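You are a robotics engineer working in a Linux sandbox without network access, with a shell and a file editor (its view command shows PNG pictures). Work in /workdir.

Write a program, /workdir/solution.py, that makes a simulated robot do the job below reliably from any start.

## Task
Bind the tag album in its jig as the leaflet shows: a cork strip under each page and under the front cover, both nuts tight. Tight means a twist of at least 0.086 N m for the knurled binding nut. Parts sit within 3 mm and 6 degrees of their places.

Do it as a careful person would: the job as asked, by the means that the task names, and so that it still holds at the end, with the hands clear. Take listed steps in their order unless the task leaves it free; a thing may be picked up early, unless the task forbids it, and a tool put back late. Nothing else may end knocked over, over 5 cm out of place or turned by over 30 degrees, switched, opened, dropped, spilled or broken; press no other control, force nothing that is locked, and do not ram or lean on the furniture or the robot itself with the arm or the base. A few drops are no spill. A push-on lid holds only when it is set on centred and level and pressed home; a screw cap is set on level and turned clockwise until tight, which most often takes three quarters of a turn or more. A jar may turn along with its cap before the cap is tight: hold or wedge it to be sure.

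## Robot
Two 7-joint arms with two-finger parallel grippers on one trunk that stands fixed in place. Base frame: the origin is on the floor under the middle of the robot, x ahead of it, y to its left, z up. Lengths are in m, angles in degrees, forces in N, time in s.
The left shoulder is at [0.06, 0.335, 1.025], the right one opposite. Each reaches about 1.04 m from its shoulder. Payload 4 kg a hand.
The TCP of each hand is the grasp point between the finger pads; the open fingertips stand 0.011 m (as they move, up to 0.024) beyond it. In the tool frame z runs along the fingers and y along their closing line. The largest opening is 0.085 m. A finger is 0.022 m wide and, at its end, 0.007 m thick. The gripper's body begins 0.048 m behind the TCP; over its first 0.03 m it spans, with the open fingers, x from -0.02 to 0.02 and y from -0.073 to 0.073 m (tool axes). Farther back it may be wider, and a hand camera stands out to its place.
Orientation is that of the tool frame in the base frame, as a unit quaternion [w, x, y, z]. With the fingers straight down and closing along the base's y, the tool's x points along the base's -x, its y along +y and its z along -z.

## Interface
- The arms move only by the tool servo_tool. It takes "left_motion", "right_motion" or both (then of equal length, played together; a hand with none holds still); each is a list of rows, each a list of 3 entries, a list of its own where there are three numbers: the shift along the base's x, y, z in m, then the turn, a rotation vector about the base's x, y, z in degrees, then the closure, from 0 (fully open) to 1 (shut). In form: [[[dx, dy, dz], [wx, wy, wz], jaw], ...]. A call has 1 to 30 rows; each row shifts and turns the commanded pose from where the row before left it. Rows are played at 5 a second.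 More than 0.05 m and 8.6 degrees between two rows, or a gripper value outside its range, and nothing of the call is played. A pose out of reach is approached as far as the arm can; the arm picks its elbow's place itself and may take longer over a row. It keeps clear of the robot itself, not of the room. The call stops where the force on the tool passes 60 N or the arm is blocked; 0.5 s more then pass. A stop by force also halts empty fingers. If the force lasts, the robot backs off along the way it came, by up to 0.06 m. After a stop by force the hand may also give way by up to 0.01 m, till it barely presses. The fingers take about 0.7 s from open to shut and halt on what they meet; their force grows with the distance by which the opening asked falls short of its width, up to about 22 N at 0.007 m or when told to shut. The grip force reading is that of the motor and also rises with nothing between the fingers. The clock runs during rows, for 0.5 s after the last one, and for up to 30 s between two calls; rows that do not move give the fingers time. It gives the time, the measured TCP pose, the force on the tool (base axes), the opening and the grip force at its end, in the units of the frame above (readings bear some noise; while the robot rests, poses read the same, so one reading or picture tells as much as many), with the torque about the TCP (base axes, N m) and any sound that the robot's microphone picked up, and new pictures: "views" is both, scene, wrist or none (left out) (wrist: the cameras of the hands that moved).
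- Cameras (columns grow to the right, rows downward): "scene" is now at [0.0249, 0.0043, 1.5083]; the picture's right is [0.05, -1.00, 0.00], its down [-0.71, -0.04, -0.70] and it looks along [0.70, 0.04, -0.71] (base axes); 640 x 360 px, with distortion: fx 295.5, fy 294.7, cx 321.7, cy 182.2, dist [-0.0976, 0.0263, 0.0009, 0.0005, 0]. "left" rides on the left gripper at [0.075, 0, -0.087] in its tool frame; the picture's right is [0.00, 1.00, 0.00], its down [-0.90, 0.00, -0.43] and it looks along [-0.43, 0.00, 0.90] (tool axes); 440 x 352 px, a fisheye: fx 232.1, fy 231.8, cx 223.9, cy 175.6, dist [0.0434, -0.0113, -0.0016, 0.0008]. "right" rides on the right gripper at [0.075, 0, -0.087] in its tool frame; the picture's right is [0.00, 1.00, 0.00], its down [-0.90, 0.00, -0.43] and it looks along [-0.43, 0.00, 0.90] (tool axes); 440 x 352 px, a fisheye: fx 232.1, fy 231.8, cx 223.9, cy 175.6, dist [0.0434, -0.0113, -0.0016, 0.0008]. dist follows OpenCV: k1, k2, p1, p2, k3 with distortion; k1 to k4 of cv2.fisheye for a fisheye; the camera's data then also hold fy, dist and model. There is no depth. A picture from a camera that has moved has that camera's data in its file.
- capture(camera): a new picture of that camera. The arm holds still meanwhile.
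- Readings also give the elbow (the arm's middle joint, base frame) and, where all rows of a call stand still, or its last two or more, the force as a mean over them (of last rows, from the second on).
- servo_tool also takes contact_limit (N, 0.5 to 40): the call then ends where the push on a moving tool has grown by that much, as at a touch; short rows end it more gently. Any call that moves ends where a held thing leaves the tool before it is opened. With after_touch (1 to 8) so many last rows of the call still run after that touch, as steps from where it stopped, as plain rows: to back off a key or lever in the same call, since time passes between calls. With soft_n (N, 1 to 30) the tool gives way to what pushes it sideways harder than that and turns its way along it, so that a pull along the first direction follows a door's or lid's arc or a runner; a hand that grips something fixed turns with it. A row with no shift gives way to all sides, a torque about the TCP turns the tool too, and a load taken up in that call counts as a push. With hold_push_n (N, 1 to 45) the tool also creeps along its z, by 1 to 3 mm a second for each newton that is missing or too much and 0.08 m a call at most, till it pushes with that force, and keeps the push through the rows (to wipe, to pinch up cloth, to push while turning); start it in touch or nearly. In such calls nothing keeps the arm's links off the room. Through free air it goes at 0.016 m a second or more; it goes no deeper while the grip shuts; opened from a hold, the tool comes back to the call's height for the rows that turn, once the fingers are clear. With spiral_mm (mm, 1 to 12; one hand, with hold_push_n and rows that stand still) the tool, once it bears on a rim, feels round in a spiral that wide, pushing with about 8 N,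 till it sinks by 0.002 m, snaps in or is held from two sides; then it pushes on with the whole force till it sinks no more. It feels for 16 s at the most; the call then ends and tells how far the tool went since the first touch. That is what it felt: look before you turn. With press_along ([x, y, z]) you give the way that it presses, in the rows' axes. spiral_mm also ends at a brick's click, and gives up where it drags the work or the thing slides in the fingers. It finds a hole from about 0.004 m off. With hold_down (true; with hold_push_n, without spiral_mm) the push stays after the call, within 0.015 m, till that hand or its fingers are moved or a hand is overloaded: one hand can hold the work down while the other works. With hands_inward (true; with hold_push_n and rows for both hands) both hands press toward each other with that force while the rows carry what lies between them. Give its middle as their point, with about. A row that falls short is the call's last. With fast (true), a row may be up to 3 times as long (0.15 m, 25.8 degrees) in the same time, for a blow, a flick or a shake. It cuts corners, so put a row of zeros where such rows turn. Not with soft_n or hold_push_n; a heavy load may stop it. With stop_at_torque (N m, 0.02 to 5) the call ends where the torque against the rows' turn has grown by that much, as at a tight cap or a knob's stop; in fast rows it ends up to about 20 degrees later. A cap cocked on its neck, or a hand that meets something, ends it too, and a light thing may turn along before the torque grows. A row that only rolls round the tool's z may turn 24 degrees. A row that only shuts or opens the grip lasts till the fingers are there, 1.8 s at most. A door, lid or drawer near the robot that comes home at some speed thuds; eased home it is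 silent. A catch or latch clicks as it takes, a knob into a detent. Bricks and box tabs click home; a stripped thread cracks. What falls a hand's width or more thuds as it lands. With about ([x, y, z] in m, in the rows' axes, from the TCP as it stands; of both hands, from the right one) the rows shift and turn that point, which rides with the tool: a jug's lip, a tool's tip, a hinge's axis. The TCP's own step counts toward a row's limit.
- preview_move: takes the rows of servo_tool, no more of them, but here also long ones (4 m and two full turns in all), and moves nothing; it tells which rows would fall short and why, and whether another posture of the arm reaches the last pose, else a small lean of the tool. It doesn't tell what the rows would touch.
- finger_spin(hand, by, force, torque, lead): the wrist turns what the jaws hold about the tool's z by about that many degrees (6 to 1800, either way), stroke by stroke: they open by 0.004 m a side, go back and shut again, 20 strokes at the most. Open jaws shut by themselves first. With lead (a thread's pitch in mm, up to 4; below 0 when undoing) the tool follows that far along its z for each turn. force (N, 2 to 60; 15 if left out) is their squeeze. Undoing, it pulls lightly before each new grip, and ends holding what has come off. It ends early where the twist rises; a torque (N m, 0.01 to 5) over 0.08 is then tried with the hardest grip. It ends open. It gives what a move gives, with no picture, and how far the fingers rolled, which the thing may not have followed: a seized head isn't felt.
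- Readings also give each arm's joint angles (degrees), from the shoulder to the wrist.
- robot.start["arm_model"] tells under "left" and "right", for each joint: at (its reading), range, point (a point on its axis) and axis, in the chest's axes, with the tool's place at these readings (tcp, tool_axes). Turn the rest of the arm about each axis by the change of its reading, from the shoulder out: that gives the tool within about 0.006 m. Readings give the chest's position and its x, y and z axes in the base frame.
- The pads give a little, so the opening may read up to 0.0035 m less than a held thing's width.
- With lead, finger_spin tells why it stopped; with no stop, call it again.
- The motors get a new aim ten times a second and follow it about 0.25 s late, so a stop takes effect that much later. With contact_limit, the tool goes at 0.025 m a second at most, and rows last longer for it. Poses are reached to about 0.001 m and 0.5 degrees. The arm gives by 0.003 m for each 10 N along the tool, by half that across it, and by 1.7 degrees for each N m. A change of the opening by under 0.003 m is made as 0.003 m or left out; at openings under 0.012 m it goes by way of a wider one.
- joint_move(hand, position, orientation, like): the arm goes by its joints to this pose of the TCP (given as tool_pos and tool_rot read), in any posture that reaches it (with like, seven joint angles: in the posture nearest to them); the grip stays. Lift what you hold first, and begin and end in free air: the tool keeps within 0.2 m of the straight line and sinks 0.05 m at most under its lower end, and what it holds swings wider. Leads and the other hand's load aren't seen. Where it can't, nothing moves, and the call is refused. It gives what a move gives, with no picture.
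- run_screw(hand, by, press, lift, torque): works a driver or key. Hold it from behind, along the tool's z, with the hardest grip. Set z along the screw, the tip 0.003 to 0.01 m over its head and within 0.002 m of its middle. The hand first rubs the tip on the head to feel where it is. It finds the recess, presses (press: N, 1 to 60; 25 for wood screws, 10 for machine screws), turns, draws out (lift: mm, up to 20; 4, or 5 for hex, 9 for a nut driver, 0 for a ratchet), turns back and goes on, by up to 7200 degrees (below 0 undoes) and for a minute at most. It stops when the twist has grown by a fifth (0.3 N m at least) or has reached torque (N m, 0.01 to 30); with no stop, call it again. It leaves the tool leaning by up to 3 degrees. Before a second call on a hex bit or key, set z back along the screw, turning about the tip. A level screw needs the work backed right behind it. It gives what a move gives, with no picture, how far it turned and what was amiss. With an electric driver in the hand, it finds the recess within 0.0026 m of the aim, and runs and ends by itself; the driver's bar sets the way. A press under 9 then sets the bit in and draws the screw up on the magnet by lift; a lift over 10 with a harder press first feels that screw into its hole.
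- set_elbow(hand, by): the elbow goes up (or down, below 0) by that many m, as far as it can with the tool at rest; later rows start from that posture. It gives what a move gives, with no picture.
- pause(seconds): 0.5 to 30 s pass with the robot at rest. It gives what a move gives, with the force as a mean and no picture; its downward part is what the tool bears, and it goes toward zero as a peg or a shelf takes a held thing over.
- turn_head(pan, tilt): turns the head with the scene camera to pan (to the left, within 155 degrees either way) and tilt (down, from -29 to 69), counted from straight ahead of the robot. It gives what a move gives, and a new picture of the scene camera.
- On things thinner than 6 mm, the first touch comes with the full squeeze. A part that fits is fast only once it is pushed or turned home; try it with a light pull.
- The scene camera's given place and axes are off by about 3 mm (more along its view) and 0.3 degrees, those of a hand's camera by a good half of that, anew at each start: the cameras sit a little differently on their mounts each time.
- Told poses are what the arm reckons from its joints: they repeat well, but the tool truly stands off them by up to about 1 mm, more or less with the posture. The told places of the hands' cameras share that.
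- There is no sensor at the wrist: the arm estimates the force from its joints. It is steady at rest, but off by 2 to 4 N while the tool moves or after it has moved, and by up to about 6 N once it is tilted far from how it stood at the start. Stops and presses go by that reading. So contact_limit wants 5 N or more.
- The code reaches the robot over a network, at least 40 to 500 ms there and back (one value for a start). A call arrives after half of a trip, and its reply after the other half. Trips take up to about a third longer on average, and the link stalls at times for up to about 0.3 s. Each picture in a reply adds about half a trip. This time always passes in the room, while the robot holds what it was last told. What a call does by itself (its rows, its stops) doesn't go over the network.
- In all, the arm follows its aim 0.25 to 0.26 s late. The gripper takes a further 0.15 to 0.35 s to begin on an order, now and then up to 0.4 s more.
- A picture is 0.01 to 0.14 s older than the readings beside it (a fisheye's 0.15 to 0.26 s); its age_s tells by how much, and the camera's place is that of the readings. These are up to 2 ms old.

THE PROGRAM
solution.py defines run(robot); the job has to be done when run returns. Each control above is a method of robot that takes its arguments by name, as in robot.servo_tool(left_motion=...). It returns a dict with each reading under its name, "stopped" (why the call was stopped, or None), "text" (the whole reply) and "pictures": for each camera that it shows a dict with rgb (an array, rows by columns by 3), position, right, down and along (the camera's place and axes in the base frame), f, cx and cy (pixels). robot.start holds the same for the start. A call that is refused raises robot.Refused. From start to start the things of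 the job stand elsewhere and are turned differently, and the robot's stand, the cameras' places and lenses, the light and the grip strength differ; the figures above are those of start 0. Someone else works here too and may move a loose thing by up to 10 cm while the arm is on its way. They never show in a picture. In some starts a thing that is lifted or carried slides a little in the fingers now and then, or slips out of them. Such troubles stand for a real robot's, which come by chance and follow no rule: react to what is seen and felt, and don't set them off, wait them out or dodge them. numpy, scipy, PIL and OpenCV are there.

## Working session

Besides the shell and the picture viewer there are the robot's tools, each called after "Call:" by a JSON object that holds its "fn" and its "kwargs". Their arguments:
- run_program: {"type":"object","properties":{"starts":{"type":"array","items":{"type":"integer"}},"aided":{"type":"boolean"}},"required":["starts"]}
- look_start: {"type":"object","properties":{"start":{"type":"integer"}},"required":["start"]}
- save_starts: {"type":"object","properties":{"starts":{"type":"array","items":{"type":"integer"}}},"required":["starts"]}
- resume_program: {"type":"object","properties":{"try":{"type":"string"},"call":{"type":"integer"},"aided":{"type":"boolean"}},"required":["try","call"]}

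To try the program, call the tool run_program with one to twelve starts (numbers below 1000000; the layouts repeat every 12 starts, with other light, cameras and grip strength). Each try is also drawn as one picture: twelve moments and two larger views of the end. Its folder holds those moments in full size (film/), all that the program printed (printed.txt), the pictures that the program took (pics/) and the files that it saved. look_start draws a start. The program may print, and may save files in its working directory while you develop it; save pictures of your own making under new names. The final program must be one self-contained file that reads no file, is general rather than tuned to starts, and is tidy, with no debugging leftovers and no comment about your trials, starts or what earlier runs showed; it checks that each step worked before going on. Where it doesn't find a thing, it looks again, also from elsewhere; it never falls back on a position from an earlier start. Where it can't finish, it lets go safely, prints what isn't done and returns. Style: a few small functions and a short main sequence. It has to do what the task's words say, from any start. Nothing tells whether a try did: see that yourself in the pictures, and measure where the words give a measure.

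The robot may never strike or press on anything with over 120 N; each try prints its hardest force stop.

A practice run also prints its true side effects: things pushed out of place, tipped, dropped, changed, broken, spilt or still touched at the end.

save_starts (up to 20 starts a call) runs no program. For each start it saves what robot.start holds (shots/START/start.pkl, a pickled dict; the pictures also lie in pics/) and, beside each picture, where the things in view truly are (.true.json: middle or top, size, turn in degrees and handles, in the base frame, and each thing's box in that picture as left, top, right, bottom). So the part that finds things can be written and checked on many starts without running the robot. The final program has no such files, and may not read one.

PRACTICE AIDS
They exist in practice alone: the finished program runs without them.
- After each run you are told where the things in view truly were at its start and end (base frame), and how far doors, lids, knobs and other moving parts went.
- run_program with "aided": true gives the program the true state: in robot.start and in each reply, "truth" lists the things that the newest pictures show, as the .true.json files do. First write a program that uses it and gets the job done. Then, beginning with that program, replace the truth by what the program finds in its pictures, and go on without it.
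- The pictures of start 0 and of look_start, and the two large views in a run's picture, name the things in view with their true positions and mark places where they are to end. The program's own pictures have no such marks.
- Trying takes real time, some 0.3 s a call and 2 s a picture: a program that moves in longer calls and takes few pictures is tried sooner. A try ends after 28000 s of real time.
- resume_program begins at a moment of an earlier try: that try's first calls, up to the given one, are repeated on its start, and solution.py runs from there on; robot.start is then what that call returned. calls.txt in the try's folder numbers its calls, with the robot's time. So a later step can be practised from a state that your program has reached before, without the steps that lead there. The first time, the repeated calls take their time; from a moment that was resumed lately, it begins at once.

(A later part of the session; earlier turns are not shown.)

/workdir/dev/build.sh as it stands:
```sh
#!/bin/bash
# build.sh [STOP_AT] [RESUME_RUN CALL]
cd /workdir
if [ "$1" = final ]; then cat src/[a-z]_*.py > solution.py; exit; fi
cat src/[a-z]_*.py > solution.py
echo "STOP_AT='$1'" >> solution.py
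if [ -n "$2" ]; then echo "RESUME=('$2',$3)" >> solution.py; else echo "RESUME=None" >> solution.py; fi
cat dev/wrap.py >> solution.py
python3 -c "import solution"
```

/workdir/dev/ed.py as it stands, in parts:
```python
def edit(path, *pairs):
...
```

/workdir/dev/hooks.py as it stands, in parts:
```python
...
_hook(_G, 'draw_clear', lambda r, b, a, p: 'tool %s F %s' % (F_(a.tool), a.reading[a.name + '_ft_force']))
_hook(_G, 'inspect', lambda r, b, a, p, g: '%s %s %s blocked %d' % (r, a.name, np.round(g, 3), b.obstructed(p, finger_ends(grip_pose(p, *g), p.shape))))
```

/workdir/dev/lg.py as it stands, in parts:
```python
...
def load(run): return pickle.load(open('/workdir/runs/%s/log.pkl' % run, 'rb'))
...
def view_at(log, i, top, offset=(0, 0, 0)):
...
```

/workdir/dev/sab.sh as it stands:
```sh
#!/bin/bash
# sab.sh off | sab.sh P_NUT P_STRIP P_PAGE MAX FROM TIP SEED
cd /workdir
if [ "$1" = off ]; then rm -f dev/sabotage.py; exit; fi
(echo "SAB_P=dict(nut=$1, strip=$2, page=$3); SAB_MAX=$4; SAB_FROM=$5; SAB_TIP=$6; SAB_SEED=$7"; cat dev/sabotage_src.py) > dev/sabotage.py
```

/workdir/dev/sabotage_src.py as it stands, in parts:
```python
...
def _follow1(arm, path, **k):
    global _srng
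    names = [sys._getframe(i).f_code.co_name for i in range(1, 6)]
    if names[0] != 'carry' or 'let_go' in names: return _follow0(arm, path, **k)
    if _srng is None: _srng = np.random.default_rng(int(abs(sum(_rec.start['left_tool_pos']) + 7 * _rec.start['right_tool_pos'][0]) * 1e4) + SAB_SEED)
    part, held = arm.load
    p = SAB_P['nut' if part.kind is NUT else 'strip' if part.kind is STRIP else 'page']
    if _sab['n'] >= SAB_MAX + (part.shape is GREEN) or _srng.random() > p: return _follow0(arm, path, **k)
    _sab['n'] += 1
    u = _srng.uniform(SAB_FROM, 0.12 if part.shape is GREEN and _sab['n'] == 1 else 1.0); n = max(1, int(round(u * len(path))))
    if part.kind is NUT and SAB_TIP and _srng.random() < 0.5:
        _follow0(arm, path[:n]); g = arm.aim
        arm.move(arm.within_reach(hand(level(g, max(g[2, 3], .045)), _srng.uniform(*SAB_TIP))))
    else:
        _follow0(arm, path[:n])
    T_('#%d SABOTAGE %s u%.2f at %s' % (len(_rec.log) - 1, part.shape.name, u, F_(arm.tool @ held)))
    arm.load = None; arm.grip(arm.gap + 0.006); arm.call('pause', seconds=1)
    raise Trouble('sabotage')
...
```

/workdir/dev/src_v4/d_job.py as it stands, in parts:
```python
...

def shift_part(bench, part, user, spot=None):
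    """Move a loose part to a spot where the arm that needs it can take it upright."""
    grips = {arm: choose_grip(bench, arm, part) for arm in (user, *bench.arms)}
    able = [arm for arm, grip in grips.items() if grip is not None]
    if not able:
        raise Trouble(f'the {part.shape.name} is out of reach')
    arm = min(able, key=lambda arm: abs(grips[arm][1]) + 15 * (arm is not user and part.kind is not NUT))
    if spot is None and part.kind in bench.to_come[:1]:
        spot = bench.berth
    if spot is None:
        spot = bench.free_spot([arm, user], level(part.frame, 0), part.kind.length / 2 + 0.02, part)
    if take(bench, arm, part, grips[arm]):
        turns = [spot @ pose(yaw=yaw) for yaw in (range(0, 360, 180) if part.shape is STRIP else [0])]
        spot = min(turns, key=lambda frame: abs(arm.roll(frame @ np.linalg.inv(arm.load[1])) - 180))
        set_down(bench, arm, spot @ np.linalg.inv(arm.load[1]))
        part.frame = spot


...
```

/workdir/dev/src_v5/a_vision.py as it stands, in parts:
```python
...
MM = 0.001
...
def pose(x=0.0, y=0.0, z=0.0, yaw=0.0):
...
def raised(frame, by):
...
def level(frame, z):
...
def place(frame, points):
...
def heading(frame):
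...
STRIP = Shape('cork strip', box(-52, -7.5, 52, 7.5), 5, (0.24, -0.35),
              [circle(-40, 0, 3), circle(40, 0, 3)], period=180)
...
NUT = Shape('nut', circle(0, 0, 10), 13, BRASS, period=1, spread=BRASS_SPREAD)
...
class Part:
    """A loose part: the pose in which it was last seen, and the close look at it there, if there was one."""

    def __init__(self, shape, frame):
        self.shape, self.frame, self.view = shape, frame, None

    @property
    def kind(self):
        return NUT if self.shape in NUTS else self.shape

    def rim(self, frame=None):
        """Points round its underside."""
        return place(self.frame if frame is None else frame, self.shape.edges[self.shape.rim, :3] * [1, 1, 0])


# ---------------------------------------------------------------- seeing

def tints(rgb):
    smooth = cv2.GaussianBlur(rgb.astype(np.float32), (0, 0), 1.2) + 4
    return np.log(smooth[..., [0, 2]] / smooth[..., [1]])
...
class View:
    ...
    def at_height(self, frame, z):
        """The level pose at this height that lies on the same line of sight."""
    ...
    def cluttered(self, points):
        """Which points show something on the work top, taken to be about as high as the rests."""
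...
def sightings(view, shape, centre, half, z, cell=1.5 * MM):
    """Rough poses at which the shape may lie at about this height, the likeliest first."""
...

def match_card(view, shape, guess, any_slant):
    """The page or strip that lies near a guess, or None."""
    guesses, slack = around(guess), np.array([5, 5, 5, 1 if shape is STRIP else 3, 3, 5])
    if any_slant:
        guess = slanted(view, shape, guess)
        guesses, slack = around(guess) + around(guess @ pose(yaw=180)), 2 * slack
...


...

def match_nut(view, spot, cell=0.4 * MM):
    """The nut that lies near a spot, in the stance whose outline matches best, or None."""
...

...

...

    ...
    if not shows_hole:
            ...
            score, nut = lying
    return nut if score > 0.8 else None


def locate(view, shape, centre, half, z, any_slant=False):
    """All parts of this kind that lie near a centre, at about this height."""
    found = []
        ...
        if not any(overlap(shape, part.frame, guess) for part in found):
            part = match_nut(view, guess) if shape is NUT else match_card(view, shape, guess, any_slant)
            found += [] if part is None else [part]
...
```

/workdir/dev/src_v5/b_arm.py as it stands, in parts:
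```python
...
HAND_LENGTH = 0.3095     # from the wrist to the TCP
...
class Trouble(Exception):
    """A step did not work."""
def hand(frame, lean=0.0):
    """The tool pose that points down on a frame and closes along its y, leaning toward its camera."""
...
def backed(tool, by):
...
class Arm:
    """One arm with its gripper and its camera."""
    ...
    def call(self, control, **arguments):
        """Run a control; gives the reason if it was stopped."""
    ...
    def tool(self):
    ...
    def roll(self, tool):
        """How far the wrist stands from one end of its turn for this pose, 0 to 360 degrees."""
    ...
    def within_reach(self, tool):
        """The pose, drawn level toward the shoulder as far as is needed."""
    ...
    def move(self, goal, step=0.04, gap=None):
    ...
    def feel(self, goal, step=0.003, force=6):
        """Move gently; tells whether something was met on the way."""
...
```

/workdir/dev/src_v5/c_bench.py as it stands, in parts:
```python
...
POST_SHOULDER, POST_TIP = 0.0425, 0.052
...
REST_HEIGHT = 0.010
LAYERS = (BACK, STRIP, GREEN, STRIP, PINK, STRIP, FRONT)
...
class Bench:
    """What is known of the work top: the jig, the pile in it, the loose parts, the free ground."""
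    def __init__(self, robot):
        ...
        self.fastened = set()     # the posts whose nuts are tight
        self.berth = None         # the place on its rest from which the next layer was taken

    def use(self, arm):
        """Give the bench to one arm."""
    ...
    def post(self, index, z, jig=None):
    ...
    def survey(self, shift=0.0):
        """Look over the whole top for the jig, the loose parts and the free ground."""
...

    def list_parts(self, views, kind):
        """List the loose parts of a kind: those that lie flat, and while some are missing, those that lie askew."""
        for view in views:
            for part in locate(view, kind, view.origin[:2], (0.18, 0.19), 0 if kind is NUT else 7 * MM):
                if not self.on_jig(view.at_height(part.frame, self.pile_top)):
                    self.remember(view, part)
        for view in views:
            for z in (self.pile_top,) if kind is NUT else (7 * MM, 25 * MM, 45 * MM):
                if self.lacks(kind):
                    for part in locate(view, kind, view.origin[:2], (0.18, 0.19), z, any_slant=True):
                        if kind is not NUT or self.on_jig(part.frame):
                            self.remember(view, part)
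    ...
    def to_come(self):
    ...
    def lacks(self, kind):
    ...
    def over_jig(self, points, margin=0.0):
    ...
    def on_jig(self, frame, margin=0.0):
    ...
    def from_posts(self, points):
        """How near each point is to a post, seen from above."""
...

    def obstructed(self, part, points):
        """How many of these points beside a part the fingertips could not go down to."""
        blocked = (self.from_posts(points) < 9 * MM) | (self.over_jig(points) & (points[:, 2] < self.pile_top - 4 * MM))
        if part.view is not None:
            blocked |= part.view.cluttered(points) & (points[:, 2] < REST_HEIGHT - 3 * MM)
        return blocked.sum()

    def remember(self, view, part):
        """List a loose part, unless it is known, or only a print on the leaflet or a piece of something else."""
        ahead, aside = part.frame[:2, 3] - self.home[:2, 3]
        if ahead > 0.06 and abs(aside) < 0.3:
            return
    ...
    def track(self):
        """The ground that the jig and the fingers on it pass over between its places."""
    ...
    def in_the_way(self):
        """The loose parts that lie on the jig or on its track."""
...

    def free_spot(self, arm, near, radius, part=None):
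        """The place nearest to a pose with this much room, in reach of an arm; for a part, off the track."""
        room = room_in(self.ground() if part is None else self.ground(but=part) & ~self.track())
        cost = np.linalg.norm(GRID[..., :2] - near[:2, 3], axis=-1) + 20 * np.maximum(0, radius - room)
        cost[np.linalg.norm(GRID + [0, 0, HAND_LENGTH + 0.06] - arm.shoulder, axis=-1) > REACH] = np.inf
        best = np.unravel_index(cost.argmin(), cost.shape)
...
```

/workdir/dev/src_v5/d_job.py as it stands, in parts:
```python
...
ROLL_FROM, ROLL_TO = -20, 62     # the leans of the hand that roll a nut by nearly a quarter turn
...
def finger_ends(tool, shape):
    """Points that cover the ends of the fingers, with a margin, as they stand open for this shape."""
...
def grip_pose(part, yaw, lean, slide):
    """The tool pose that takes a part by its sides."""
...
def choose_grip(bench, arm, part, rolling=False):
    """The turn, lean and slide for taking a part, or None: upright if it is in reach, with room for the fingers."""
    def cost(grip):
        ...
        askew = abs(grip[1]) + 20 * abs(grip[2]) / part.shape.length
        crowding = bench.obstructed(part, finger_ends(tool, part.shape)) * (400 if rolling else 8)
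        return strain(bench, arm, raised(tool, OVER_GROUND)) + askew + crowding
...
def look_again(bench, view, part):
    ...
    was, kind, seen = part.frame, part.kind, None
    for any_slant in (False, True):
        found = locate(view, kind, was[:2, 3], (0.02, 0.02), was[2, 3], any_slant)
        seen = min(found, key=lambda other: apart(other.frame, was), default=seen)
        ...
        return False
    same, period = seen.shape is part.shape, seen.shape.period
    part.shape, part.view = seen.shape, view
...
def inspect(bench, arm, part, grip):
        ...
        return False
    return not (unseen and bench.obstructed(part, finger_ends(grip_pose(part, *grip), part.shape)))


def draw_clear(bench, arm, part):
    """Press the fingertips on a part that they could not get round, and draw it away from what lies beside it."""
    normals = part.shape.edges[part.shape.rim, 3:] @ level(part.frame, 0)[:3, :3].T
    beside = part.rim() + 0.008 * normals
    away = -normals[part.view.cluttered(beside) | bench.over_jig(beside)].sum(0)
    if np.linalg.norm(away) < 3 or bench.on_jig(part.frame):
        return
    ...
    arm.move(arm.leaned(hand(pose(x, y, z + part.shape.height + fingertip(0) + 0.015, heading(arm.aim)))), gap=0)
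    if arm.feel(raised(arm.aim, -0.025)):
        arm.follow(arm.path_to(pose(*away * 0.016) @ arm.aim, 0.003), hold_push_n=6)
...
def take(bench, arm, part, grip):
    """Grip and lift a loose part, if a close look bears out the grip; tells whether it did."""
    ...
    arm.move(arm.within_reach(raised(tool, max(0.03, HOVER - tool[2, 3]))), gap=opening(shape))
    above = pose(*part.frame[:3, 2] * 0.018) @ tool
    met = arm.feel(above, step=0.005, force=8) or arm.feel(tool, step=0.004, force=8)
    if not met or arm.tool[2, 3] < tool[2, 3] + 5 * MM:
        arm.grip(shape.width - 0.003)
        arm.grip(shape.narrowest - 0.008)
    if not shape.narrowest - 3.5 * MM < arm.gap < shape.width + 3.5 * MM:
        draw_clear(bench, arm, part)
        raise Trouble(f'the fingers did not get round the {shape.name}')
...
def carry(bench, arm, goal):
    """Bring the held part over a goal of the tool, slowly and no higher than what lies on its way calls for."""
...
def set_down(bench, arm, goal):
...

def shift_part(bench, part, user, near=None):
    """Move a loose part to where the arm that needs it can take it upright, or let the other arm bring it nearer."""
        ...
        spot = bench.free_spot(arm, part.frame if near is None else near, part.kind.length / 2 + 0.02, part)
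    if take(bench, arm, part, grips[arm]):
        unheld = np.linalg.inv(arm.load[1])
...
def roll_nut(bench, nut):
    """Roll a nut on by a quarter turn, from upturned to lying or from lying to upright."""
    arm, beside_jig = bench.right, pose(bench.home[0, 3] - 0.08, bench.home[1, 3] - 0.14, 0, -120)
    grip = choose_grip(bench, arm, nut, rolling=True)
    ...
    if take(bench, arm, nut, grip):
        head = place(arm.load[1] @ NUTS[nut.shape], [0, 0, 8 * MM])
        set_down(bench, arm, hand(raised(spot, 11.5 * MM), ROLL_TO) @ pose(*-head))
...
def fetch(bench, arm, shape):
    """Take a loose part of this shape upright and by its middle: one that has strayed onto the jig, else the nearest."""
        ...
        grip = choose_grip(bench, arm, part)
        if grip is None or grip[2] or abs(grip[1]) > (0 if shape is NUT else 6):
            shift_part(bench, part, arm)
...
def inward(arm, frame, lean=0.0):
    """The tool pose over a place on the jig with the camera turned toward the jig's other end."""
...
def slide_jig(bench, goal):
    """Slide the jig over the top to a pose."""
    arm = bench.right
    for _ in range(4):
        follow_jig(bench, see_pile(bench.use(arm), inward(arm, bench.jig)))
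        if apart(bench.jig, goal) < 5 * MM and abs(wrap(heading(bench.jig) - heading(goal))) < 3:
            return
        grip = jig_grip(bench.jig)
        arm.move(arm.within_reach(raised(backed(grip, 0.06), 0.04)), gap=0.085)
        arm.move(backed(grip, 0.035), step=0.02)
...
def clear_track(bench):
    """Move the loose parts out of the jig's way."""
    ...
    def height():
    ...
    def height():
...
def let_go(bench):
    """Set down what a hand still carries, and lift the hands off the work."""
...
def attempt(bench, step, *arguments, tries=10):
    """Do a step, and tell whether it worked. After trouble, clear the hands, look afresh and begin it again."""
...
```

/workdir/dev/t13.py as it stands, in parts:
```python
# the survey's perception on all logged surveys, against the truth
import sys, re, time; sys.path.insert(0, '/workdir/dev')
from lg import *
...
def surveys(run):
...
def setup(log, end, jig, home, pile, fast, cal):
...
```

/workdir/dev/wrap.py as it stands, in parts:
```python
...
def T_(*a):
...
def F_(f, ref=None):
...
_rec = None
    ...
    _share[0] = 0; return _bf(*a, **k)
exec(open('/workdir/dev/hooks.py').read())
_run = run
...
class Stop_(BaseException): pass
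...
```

View /tmp/cap.png

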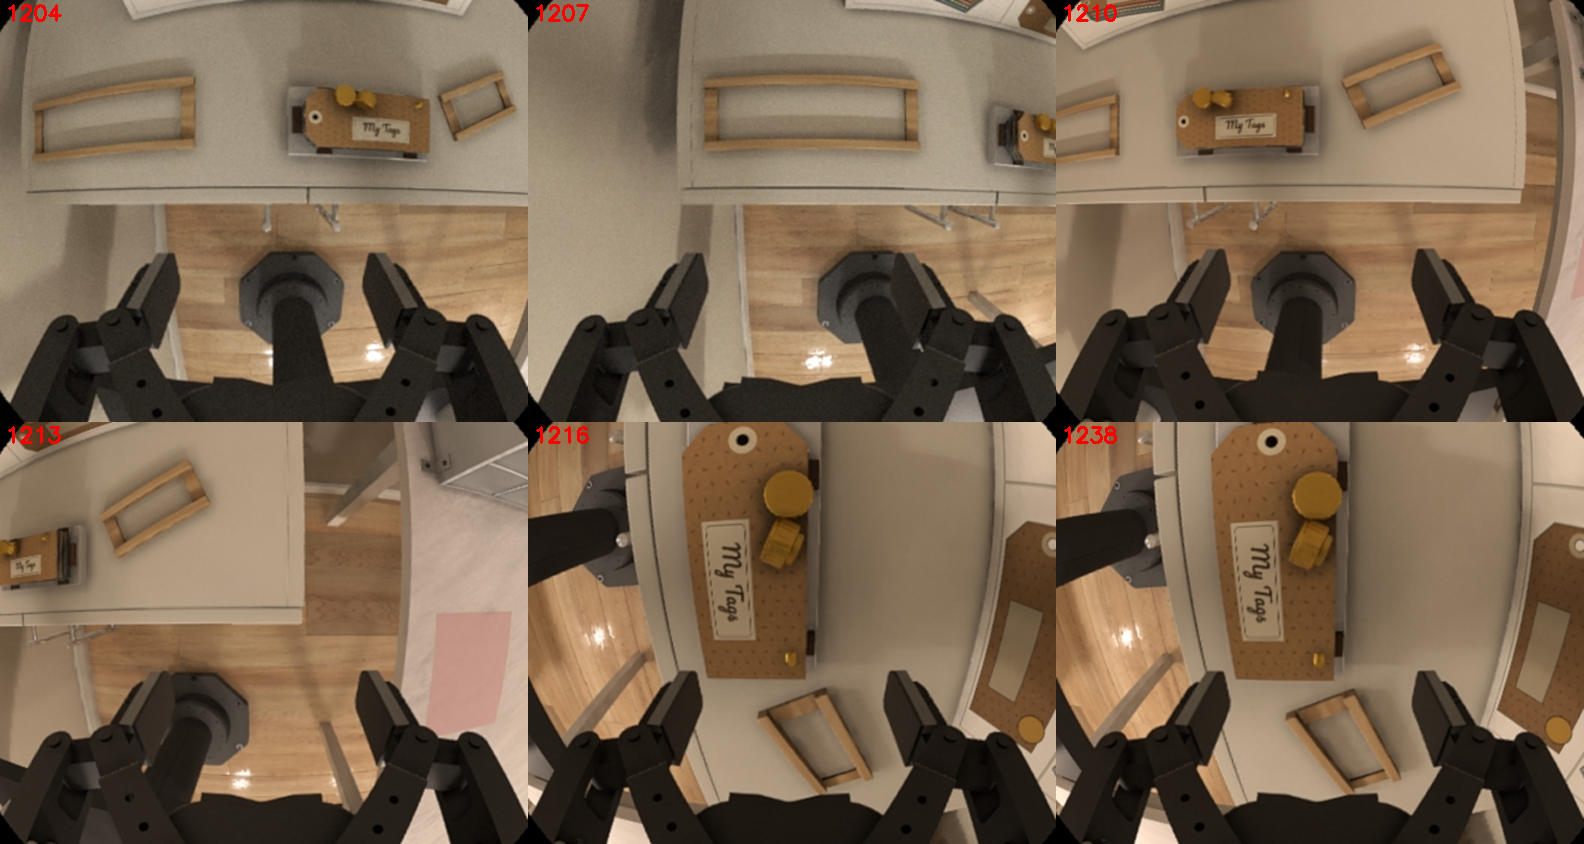

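```bash
cd /workdir && cat > /tmp/t18.py <<'E'
import sys; sys.path.insert(0,'/workdir/dev')
from t13 import *
import inspect as I
src = open('/workdir/src/a_vision.py').read()
a = src.index('def match_nut'); b = src.index('def locate')
exec(src[a:b].replace('return nut if score > 0.8 else None', 'return score, nut').replace('def match_nut','def mn'), S.__dict__)
log = load('020_start1')
st = [s for s in surveys('020_start1') if s[0] == 1213][0]
b, views, truth = setup(log, *st)
views.append(view_at(log, 1216, *st[-1]['right']))
for v in views:
    for g in sightings(v, NUT, v.origin[:2], (0.18, 0.19), b.pile_top):
        s, n = S.mn(v, g); print(F_(g), '%.2f' % s, S.P_(n), b.on_jig(g))
    print()
print([t for t in truth if 'nut' in t['name']])
E
python3 /tmp/t18.py
```

```text
[662.4 24.1 44.0 y-0.00 t0.00] 0.76 nut[662 24 44 y0 t0] True
[659.4 1.6 44.0 y-0.00 t0.00] 0.74 nut[660 2 44 y0 t0] True


[663.8 23.6 44.0 y-0.00 t0.00] 0.83 nut[664 23 44 y0 t0] True
[660.8 1.1 44.0 y-0.00 t0.00] 0.74 lyi[660 2 44 y-5 t0] True


[666.1 24.6 44.0 y-0.00 t0.00] 0.75 nut[665 24 44 y0 t0] True
[663.1 0.6 44.0 y-0.00 t0.00] 0.75 lyi[662 4 44 y-18 t0] True

[{'name': 'knurled binding nut', 'centre': [0.662, 0.003, 0.854], 'size': [0.02, 0.02, 0.013], 'yaw': 64.0, 'tilt': 90, 'foot_top_z': [0.84, 0.868]}, {'name': 'knurled binding nut', 'centre': [0.664, 0.024, 0.851], 'size': [0.02, 0.02, 0.013], 'yaw': 97.0, 'tilt': 0, 'foot_top_z': [0.844, 0.857]}]
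```

```bash
cd /workdir && cat dev/ed.py && cat > /tmp/e.py <<'E'
import sys; sys.path.insert(0, '/workdir/dev')
from ed import edit
edit('src/a_vision.py',
 ('def match_nut(view, spot, cell=0.4 * MM):', 'def match_nut(view, spot, any_way, cell=0.4 * MM):'),
 ('return nut if score > 0.8 else None', 'return nut if score > (0.68 if any_way else 0.8) else None'),
 ('def match_card(view, shape, guess, any_slant):', 'def match_card(view, shape, guess, any_way):'),
 ('    if any_slant:\n', '    if any_way:\n'),
 ('''def locate(view, shape, centre, half, z, any_slant=False):
    """All parts of this kind that lie near a centre, at about this height."""''',
  '''def locate(view, shape, centre, half, z, any_way=False):
    """All parts of this kind near a centre, at about this height: those that lie flat and clear, or in any way."""'''),
 ('part = match_nut(view, guess) if shape is NUT else match_card(view, shape, guess, any_slant)',
  'part = match_nut(view, guess, any_way) if shape is NUT else match_card(view, shape, guess, any_way)'),
 ('''        return place(self.frame if frame is None else frame, self.shape.edges[self.shape.rim, :3] * [1, 1, 0])
''', '''        return place(self.frame if frame is None else frame, self.shape.edges[self.shape.rim, :3] * [1, 1, 0])

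    def covers(self, points):
        """Which points lie within its outline and well under its top."""
        x, y, z = place(np.linalg.inv(self.frame), points).T
        return (abs(x) < self.shape.length / 2) & (abs(y) < self.shape.width / 2) & (z < self.shape.height - 3.5 * MM)
'''))
edit('src/c_bench.py',
 (('    def list_parts(self', '    @property\n    def to_come'), '''    def list_parts(self, views, kind):
        """List the loose parts of a kind: those that lie flat and clear, and while some are missing, the others."""
        heights = (0, self.pile_top) if kind is NUT else (7 * MM, 25 * MM, 45 * MM)
        for view, z, any_way in [*product(views, heights[:1], [False]), *product(views, heights, [True])]:
            if self.lacks(kind) or not any_way:
                for part in locate(view, kind, view.origin[:2], (0.18, 0.19), z, any_way):
                    on_jig = self.on_jig(view.at_height(part.frame, self.pile_top))
                    if on_jig == (z == self.pile_top) or (any_way and kind is not NUT):
                        self.remember(view, part)

'''),
 (('    def obstructed(self', '    def remember'), '''    def obstructed(self, part, points):
        """Which of these points beside a part the fingertips could not go down to."""
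        blocked = self.from_posts(points) < (14 if self.fastened else 9) * MM
        blocked |= self.over_jig(points) & (points[:, 2] < self.pile_top - 4 * MM)
        for other in self.loose:
            blocked |= other.covers(points) & (other is not part)
        if part.view is not None:
            blocked |= part.view.cluttered(points) & (points[:, 2] < REST_HEIGHT - 3 * MM)
        return blocked

'''),
 ('''        self.berth = None         # the place on its rest from which the next layer was taken
''', '''        self.berth = None         # the place on its rest from which the next layer was taken
        self.fumbled = None       # the kind of part that the last grip has missed
'''),
 ('''    def free_spot(self, arm, near, radius, part=None):
        """The place nearest to a pose with this much room, in reach of an arm; for a part, off the track."""
''', '''    def free_spot(self, arm, near, radius, part=None, lean=0):
        """The place nearest to a pose with this much room, in reach of an arm; for a part, off the track."""
        wrist = backed(hand(pose(z=0.06, yaw=heading(near)), lean), HAND_LENGTH)[:3, 3]
'''),
 ('GRID + [0, 0, HAND_LENGTH + 0.06] - arm.shoulder', 'GRID + wrist - arm.shoulder'))
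edit('src/d_job.py',
 ('bench.obstructed(part, finger_ends(tool, part.shape)) *', 'bench.obstructed(part, finger_ends(tool, part.shape)).sum() *'),
 ('''    for any_slant in (False, True):
        found = locate(view, kind, was[:2, 3], (0.02, 0.02), was[2, 3], any_slant)''', '''    for any_way in (False, True):
        found = locate(view, kind, was[:2, 3], (0.02, 0.02), was[2, 3], any_way)'''),
 ('''    same, period = seen.shape is part.shape''', '''    if kind is STRIP and bench.fumbled is STRIP:     # its height is hard to see, so the fingers go all the way down
        seen.frame = level(seen.frame, bench.pile_top * bench.on_jig(seen.frame))
    same, period = seen.shape is part.shape'''),
 ('finger_ends(grip_pose(part, *grip), part.shape)))\n\n\ndef draw_clear', 'finger_ends(grip_pose(part, *grip), part.shape)).any())\n\n\ndef draw_clear'),
 ('''    beside = part.rim() + 0.008 * normals
    away = -normals[part.view.cluttered(beside) | bench.over_jig(beside)].sum(0)
''', '''    away = -sum(normals[bench.obstructed(part, part.rim() + reach * normals - [0, 0, 2 * MM])].sum(0)
                for reach in (0.006, 0.012))
'''),
 ('''    if arm.feel(raised(arm.aim, -0.025)):''', '''    if arm.feel(raised(arm.aim, -0.017 - z)):'''),
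 ('''    above = pose(*part.frame[:3, 2] * 0.018) @ tool
    met = arm.feel(above, step=0.005, force=8) or arm.feel(tool, step=0.004, force=8)
    if not met or arm.tool[2, 3] < tool[2, 3] + 5 * MM:
        arm.grip(shape.width - 0.003)
        arm.grip(shape.narrowest - 0.008)
    if not shape.narrowest - 3.5 * MM < arm.gap < shape.width + 3.5 * MM:
        draw_clear''', '''    if not arm.feel(pose(*part.frame[:3, 2] * 0.018) @ tool, step=0.005, force=8):
        arm.feel(tool, step=0.004, force=8)
    arm.grip(shape.width - 0.003)
    arm.grip(shape.narrowest - 0.008)
    bench.fumbled = None if shape.narrowest - 3.5 * MM < arm.gap < shape.width + 3.5 * MM else part.kind
    if bench.fumbled:
        draw_clear'''),
 (('def shift_part(', '    if take(bench, arm, part, grips[arm])'), '''def shift_part(bench, part, user, spot=None):
    """Move a loose part to where the arm that needs it can take it upright, or let the other arm bring it nearer."""
    grips = {arm: choose_grip(bench, arm, part) for arm in bench.arms}
    able = [arm for arm, grip in grips.items() if grip is not None]
    if not able:
        raise Trouble(f'the {part.shape.name} is out of reach')
    arm = min(able, key=lambda arm: abs(grips[arm][1]) + 20 * (arm is not user))
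    if spot is None and part.kind is bench.to_come[0]:
        spot = bench.berth
    if spot is None or arm is not user:
        spot = bench.free_spot(arm, part.frame if arm is user else bench.jig, part.kind.length / 2 + 0.02, part)
'''),
 (('    arm, beside_jig = bench.right', '        head = place('), '''    arm = bench.right
    spot = bench.free_spot(arm, pose(*bench.spot[:2, 3] - [0, 0.14], 0, -100), 0.03, nut, ROLL_FROM)
    grip = choose_grip(bench, arm, nut, rolling=True)
    if grip is None or bench.on_jig(nut.frame, 0.03):
        shift_part(bench, nut, arm, spot)
    elif take(bench, arm, nut, grip):
'''),
 ('''        if grip is None or grip[2] or abs(grip[1]) > (0 if shape is NUT else 6):''',
  '''        if grip is None or grip[2] or abs(grip[1]) > (0 if shape is NUT else 6) or bench.fumbled is shape:'''))
edit('dev/hooks.py', ('b.obstructed(p, finger_ends(grip_pose(p, *g), p.shape))', 'b.obstructed(p, finger_ends(grip_pose(p, *g), p.shape)).sum()'))
E
python3 /tmp/e.py && dev/build.sh "" && cat dev/wrap.py && sed -n '/def list_parts/,/def to_come/p' src/c_bench.py
```

```text
def edit(path, *pairs):
    s = open(path).read()
    for old, new in pairs:
        if isinstance(old, tuple):
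            i = s.index(old[0]); j = s.index(old[1], i) if old[1] else len(s)
            s = s[:i] + new + s[j:]
        else:
            assert s.count(old) == 1, (path, old, s.count(old))
            s = s.replace(old, new)
    open(path, 'w').write(s)


# ================= development wrapper (not part of the final program)
import pickle, traceback, sys, os
_out = None
def T_(*a):
    print(*a, file=_out, flush=True)
def F_(f, ref=None):
    if f is None: return 'None'
    if ref is not None:
        d = np.linalg.inv(ref) @ f
        return '[%.2f %.2f %.2f | %.2f %.2f %.2f]' % (*(d[:3, 3] / MM), *rotation_vector(d))
    return '[%.1f %.1f %.1f y%.2f t%.2f]' % (*(f[:3, 3] / MM), heading(f), tilt(f))
def _pack(r):
    r = dict(r)
    if r.get('pictures'):
        r['pictures'] = {c: {**p, 'rgb': cv2.imencode('.png', p['rgb'])[1].tobytes()} for c, p in r['pictures'].items()}
    return r
def _unpack(r):
    r = dict(r)
    if r.get('pictures'):
        r['pictures'] = {c: {**p, 'rgb': cv2.imdecode(np.frombuffer(p['rgb'], np.uint8), 1)} for c, p in r['pictures'].items()}
    return r
class Rec_:
    def __init__(s, robot, past=None):
        s.robot, s.past = robot, list(past or [])
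        s.Refused = robot.Refused if robot else KeyError
        s.log = [s.past.pop(0)] if past else [('start', {}, _pack(robot.start))]
        s.start = _unpack(s.log[0][2]); s.clock = 0; s.truth = None
    def __getattr__(s, name):
        def f(**kw):
            if s.past:
                e = s.past.pop(0); assert e[0] == name, (len(s.log), e[0], name); r = _unpack(e[2])
            elif s.robot is None:
                raise SystemExit('replay ended')
            else:
                r = getattr(s.robot, name)(**kw); e = (name, kw, _pack(r))
            s.log.append(e); s.clock = r.get('clock', s.clock)
            if name == 'capture': s.truth = r.get('truth')
            extra = [l for l in r.get('text', '').split('\n') if any(w in l for w in ('sound', 'heard', 'reach', 'rolled', 'stopped')) and 'changed by as much as was asked' not in l]
            if extra: T_('   #%d %s:' % (len(s.log) - 1, name), ' / '.join(l[:110] for l in extra))
            return r
        return f
_rec = None
def _hook(owner, name, show):
    old = owner[name] if isinstance(owner, dict) else getattr(owner, name)
    def new(*a, **k):
        r = old(*a, **k)
        T_('#%d %.0fs %s' % (len(_rec.log) - 1, _rec.clock, name), show(r, *a, **k))
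        return r
    if isinstance(owner, dict): owner[name] = new
    else: setattr(owner, name, new)
def _true(shape, f):
    key = {'back cover': 'back', 'green page': 'green', 'pink page': 'pink', 'front cover': 'front', 'cork strip': 'cork', 'nut': 'nut'}[shape.name]
    ts = [t for t in (_rec.truth or []) if key in t['name'] and 'yaw' in t]
    if not ts or f is None: return ''
    t = min(ts, key=lambda t: np.linalg.norm(np.array(t['centre']) - f[:3, 3] - [0, 0, .8]))
    return 'true %d %d %d y%d t%d' % (*np.round(np.array([*t['centre'][:2], t['foot_top_z'][0] - .8]) / MM), t['yaw'], t['tilt'])
_G = globals(); _share = [0]; _fit = fit
def fit(*a, **k):
    r = _fit(*a, **k); _share[0] = max(_share[0], r[1]); return r
_bf = best_fit
def best_fit(*a, **k):
    _share[0] = 0; return _bf(*a, **k)
exec(open('/workdir/dev/hooks.py').read())
_run = run
def run(robot, past=None):
    global _rec, _out
    _out = open('trace.txt', 'w') if robot else sys.stdout
    if robot and RESUME: past = pickle.load(open('/workdir/' + RESUME[0] + '/log.pkl', 'rb'))[:RESUME[1] + 1]
    _rec = Rec_(robot, past)
    try:
        _run(_rec)
    except Stop_:
        print('stopped for development')
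    except Exception:
        traceback.print_exc(file=_out); print('EXCEPTION', traceback.format_exc()[-300:])
    finally:
        if robot: pickle.dump(_rec.log, open('log.pkl', 'wb'))
class Stop_(BaseException): pass
if STOP_AT:
    def _stop(*a, **k): raise Stop_()
    _G[STOP_AT] = _stop
    def list_parts(self, views, kind):
        """List the loose parts of a kind: those that lie flat and clear, and while some are missing, the others."""
        heights = (0, self.pile_top) if kind is NUT else (7 * MM, 25 * MM, 45 * MM)
        for view, z, any_way in [*product(views, heights[:1], [False]), *product(views, heights, [True])]:
            if self.lacks(kind) or not any_way:
                for part in locate(view, kind, view.origin[:2], (0.18, 0.19), z, any_way):
                    on_jig = self.on_jig(view.at_height(part.frame, self.pile_top))
                    if on_jig == (z == self.pile_top) or (any_way and kind is not NUT):
                        self.remember(view, part)

    @property
    def to_come(self):
```

```bash
cd /workdir && dev/sab.sh off && cat >> dev/hooks.py <<'E'
if os.path.exists('/workdir/dev/scenario.py'): exec(open('/workdir/dev/scenario.py').read())
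E
cat > dev/scenario_src.py <<'E'
# practice only: take a part, let go of it on the way to the posts, find and take it again
_drng = None
def drop_once(bench, kind):
    arm = bench.right if kind is STRIP else bench.left if kind is not NUT else bench.arms[_drng.integers(2)]
    if bench.lacks(kind): raise Trouble('missing')
    if bench.in_the_way() and not any(p.kind is kind for p in bench.in_the_way()): clear_track(bench)
    part = fetch(bench, arm, kind); held = arm.load[1]
    if kind is NUT: goal = inward(arm, bench.post(arm is bench.right, POST_TIP + held[2, 3]))
    else:
        seat = bench.seat(kind, POST_TIP)
        if kind is STRIP and arm.roll(seat @ np.linalg.inv(held)) > 180: seat = seat @ pose(yaw=180)
        goal = seat @ np.linalg.inv(held)
    def follow(path, **k):
        if sys._getframe(1).f_code.co_name != 'carry': return Arm.follow(arm, path, **k)
        u = _drng.uniform(0.03, 0.9); Arm.follow(arm, path[:max(1, int(round(u * len(path))))])
        if kind is NUT and _drng.random() < 0.5 and not bench.on_jig(arm.aim, 0.04):
            arm.move(arm.within_reach(hand(level(arm.aim, 0.024), 62 * 0 + 45)))
        T_('#%d SABOTAGE %s u%.2f at %s' % (len(_rec.log) - 1, part.shape.name, u, F_(arm.tool @ held)))
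        arm.load = None; arm.grip(arm.gap + 0.006); arm.call('pause', seconds=1)
        raise KeyError
    arm.follow = follow
    try: carry(bench, arm, goal)
    except KeyError: pass
    finally: del arm.follow
    let_go(bench); bench.survey()
def _home(bench, kind):
    arm = bench.right if kind is STRIP else bench.left
    part = fetch(bench, arm, kind)
    spot = bench.free_spot(arm, part.frame, 0.03, part) if kind is NUT else bench.berth
    set_down(bench, arm, spot @ np.linalg.inv(arm.load[1])); part.frame = spot
    if not bench.in_the_way(): return
def add_layer(bench, shape):
    global _drng
    _drng = np.random.default_rng(int(abs(sum(_rec.start['left_tool_pos']) + 7 * _rec.start['right_tool_pos'][0]) * 1e4) + SEED)
    for kind, n in PLAN:
        bench.berth = None
        Bench.to_come = property(lambda s, kind=kind: (kind,) + tuple(x for i, x in enumerate(LAYERS[1:] + (NUT, NUT)) if i != (LAYERS[1:] + (NUT,)).index(kind)))
        for i in range(n):
            if not attempt(bench, drop_once, kind, tries=5): break
            if kind is not NUT and not attempt(bench, _home, kind, tries=5): break
    raise Stop_()
E
(echo "SEED=1; PLAN=[(STRIP,7),(GREEN,4),(NUT,7)]"; cat dev/scenario_src.py) > dev/scenario.py; dev/build.sh ""
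```

```text
(no output)
```

Call:
{"fn": "run_program", "kwargs": {"starts": [3,7], "aided": true}}

```text
start 3: the program ran to its end; ended at 2350 s after 1271 calls; force stops 0; side effects: album jig was pushed out of place; picture: runs/021_start3/film.png
truly, at the start (base frame, m): cork strip middle [0.723, -0.129, 0.812], turned 8.0 degrees; green page middle [0.75, 0.336, 0.814], turned 169.0 degrees; cork strip middle [0.729, -0.174, 0.812], turned 8.0 degrees; pink page middle [0.717, 0.169, 0.814], turned 169.0 degrees; cork strip middle [0.735, -0.218, 0.812], turned 8.0 degrees; brown front cover middle [0.734, 0.253, 0.811], turned 169.0 degrees; knurled binding nut middle [0.7, 0.037, 0.806], turned -109.0 degrees; knurled binding nut middle [0.664, -0.037, 0.806], turned -74.0 degrees
truly, at the end (base frame, m): cork strip middle [0.765, -0.291, 0.802], turned -121.0 degrees; green page middle [0.75, 0.337, 0.814], turned 169.0 degrees; cork strip middle [0.701, -0.292, 0.802], turned -118.0 degrees; pink page middle [0.718, 0.169, 0.814], turned 169.0 degrees; cork strip middle [0.742, -0.223, 0.812], turned 4.0 degrees; brown front cover middle [0.734, 0.252, 0.811], turned 169.0 degrees; knurled binding nut middle [0.669, -0.135, 0.806], turned 127.0 degrees; page rest middle [0.734, 0.253, 0.805], turned -101.0 degrees; strip rest middle [0.739, -0.178, 0.805], turned -86.0 degrees; blue back cover middle [0.664, -0.004, 0.835], turned -88.0 degrees; binding jig middle [0.664, -0.005, 0.811], turned -88.0 degrees; top left small parts cabinet drawer middle [0.875, -0.604, 0.994], slid to 0.0 (shut 0.0, open 0.125); sheet of pink paper middle [0.52, -0.63, 0.76], its own corners [[0.416, -0.555, 0.76], [0.424, -0.715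, 0.76], [0.624, -0.705, 0.76], [0.616, -0.545, 0.76]], 100% lying open; middle left small parts cabinet drawer middle [0.875, -0.604, 0.897], slid to 0.0 (shut 0.0, open 0.125); album leaflet middle [0.943, 0.088, 0.94], turned -90.0 degrees; bottom left small parts cabinet drawer middle [0.875, -0.604, 0.8], slid to 0.0 (shut 0.0, open 0.125)
truly, parts that move: middle left small parts cabinet drawer slides from 0 (shut) to 125 (open) mm: 0 at the start, 0 to 0 on the way, 0 at the end; top left small parts cabinet drawer slides from 0 (shut) to 125 (open) mm: 0 at the start, 0 to 0 on the way, 0 at the end; right low cupboard door turns from 0 (shut) to 108 (open) degrees: 0 at the start, 0 to 0 on the way, 0 at the end; left low cupboard door turns from 0 (shut) to 108 (open) degrees: 0 at the start, 0 to 0 on the way, 0 at the end; bottom left small parts cabinet drawer slides from 0 (shut) to 125 (open) mm: 0 at the start, 0 to 0 on the way, 0 at the end
Trouble: the fingers did not get round the cork strip.
Trouble: the fingers did not get round the cork strip.
Trouble: the fingers did not get round the cork strip.
Trouble: the fingers did not get round the cork strip.
Trouble: the cork strip is not where it was.
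Trouble: the cork strip is not where it was.
Trouble: the cork strip is not where it was.
Trouble: the fingers did not get round the cork strip.
Trouble: the fingers did not get round the cork strip.
Trouble: no nut could be taken.
Trouble: no nut could be taken.
Trouble: no nut could be taken.
Trouble: no nut could be taken.
Trouble: missing.
Trouble: missing.
Trouble: missing.
Trouble: missing.
Trouble: missing.
stopped for development

start 7: the program ran to its end; ended at 1556 s after 930 calls; force stops 0; side effects: album jig was pushed out of place; picture: runs/021_start7/film.png
truly, at the start (base frame, m): cork strip middle [0.702, -0.204, 0.812], turned -13.0 degrees; green page middle [0.708, 0.299, 0.814], turned 172.0 degrees; cork strip middle [0.692, -0.247, 0.812], turned -13.0 degrees; pink page middle [0.684, 0.131, 0.814], turned 172.0 degrees; cork strip middle [0.683, -0.291, 0.812], turned -13.0 degrees; brown front cover middle [0.696, 0.215, 0.811], turned 172.0 degrees; knurled binding nut middle [0.628, -0.118, 0.806], turned 145.0 degrees; knurled binding nut middle [0.654, -0.052, 0.806], turned -79.0 degrees; strip rest middle [0.692, -0.247, 0.805], turned -103.0 degrees
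truly, at the end (base frame, m): cork strip middle [0.702, -0.204, 0.812], turned -13.0 degrees; green page middle [0.678, 0.165, 0.82], turned -144.0 degrees; cork strip middle [0.692, -0.247, 0.812], turned -13.0 degrees; pink page middle [0.681, 0.135, 0.814], turned 171.0 degrees; cork strip middle [0.683, -0.291, 0.812], turned -13.0 degrees; brown front cover middle [0.696, 0.216, 0.811], turned 172.0 degrees; knurled binding nut middle [0.608, -0.166, 0.806], turned 175.0 degrees; knurled binding nut middle [0.658, -0.043, 0.827], turned 104.0 degrees; page rest middle [0.696, 0.215, 0.805], turned -98.0 degrees; strip rest middle [0.692, -0.247, 0.805], turned -103.0 degrees; blue back cover middle [0.647, -0.012, 0.835], turned -90.0 degrees; binding jig middle [0.647, -0.012, 0.811], turned -90.0 degrees; album leaflet middle [0.884, -0.021, 0.94], turned -91.0 degrees; top left small parts cabinet drawer middle [0.825, -0.655, 0.994], slid to 0.0 (shut 0.0, open 0.125)
truly, parts that move: middle left small parts cabinet drawer slides from 0 (shut) to 125 (open) mm: 0 at the start, 0 to 0 on the way, 0 at the end; top left small parts cabinet drawer slides from 0 (shut) to 125 (open) mm: 0 at the start, 0 to 0 on the way, 0 at the end; right low cupboard door turns from 0 (shut) to 108 (open) degrees: 0 at the start, 0 to 0 on the way, 0 at the end; left low cupboard door turns from 0 (shut) to 108 (open) degrees: 0 at the start, 0 to 0 on the way, 0 at the end
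Trouble: the fingers did not get round the cork strip.
Trouble: the fingers did not get round the green page.
Trouble: the fingers did not get round the green page.
Trouble: the fingers did not get round the green page.
Trouble: the fingers did not get round the green page.
Trouble: the fingers did not get round the green page.
stopped for development
```

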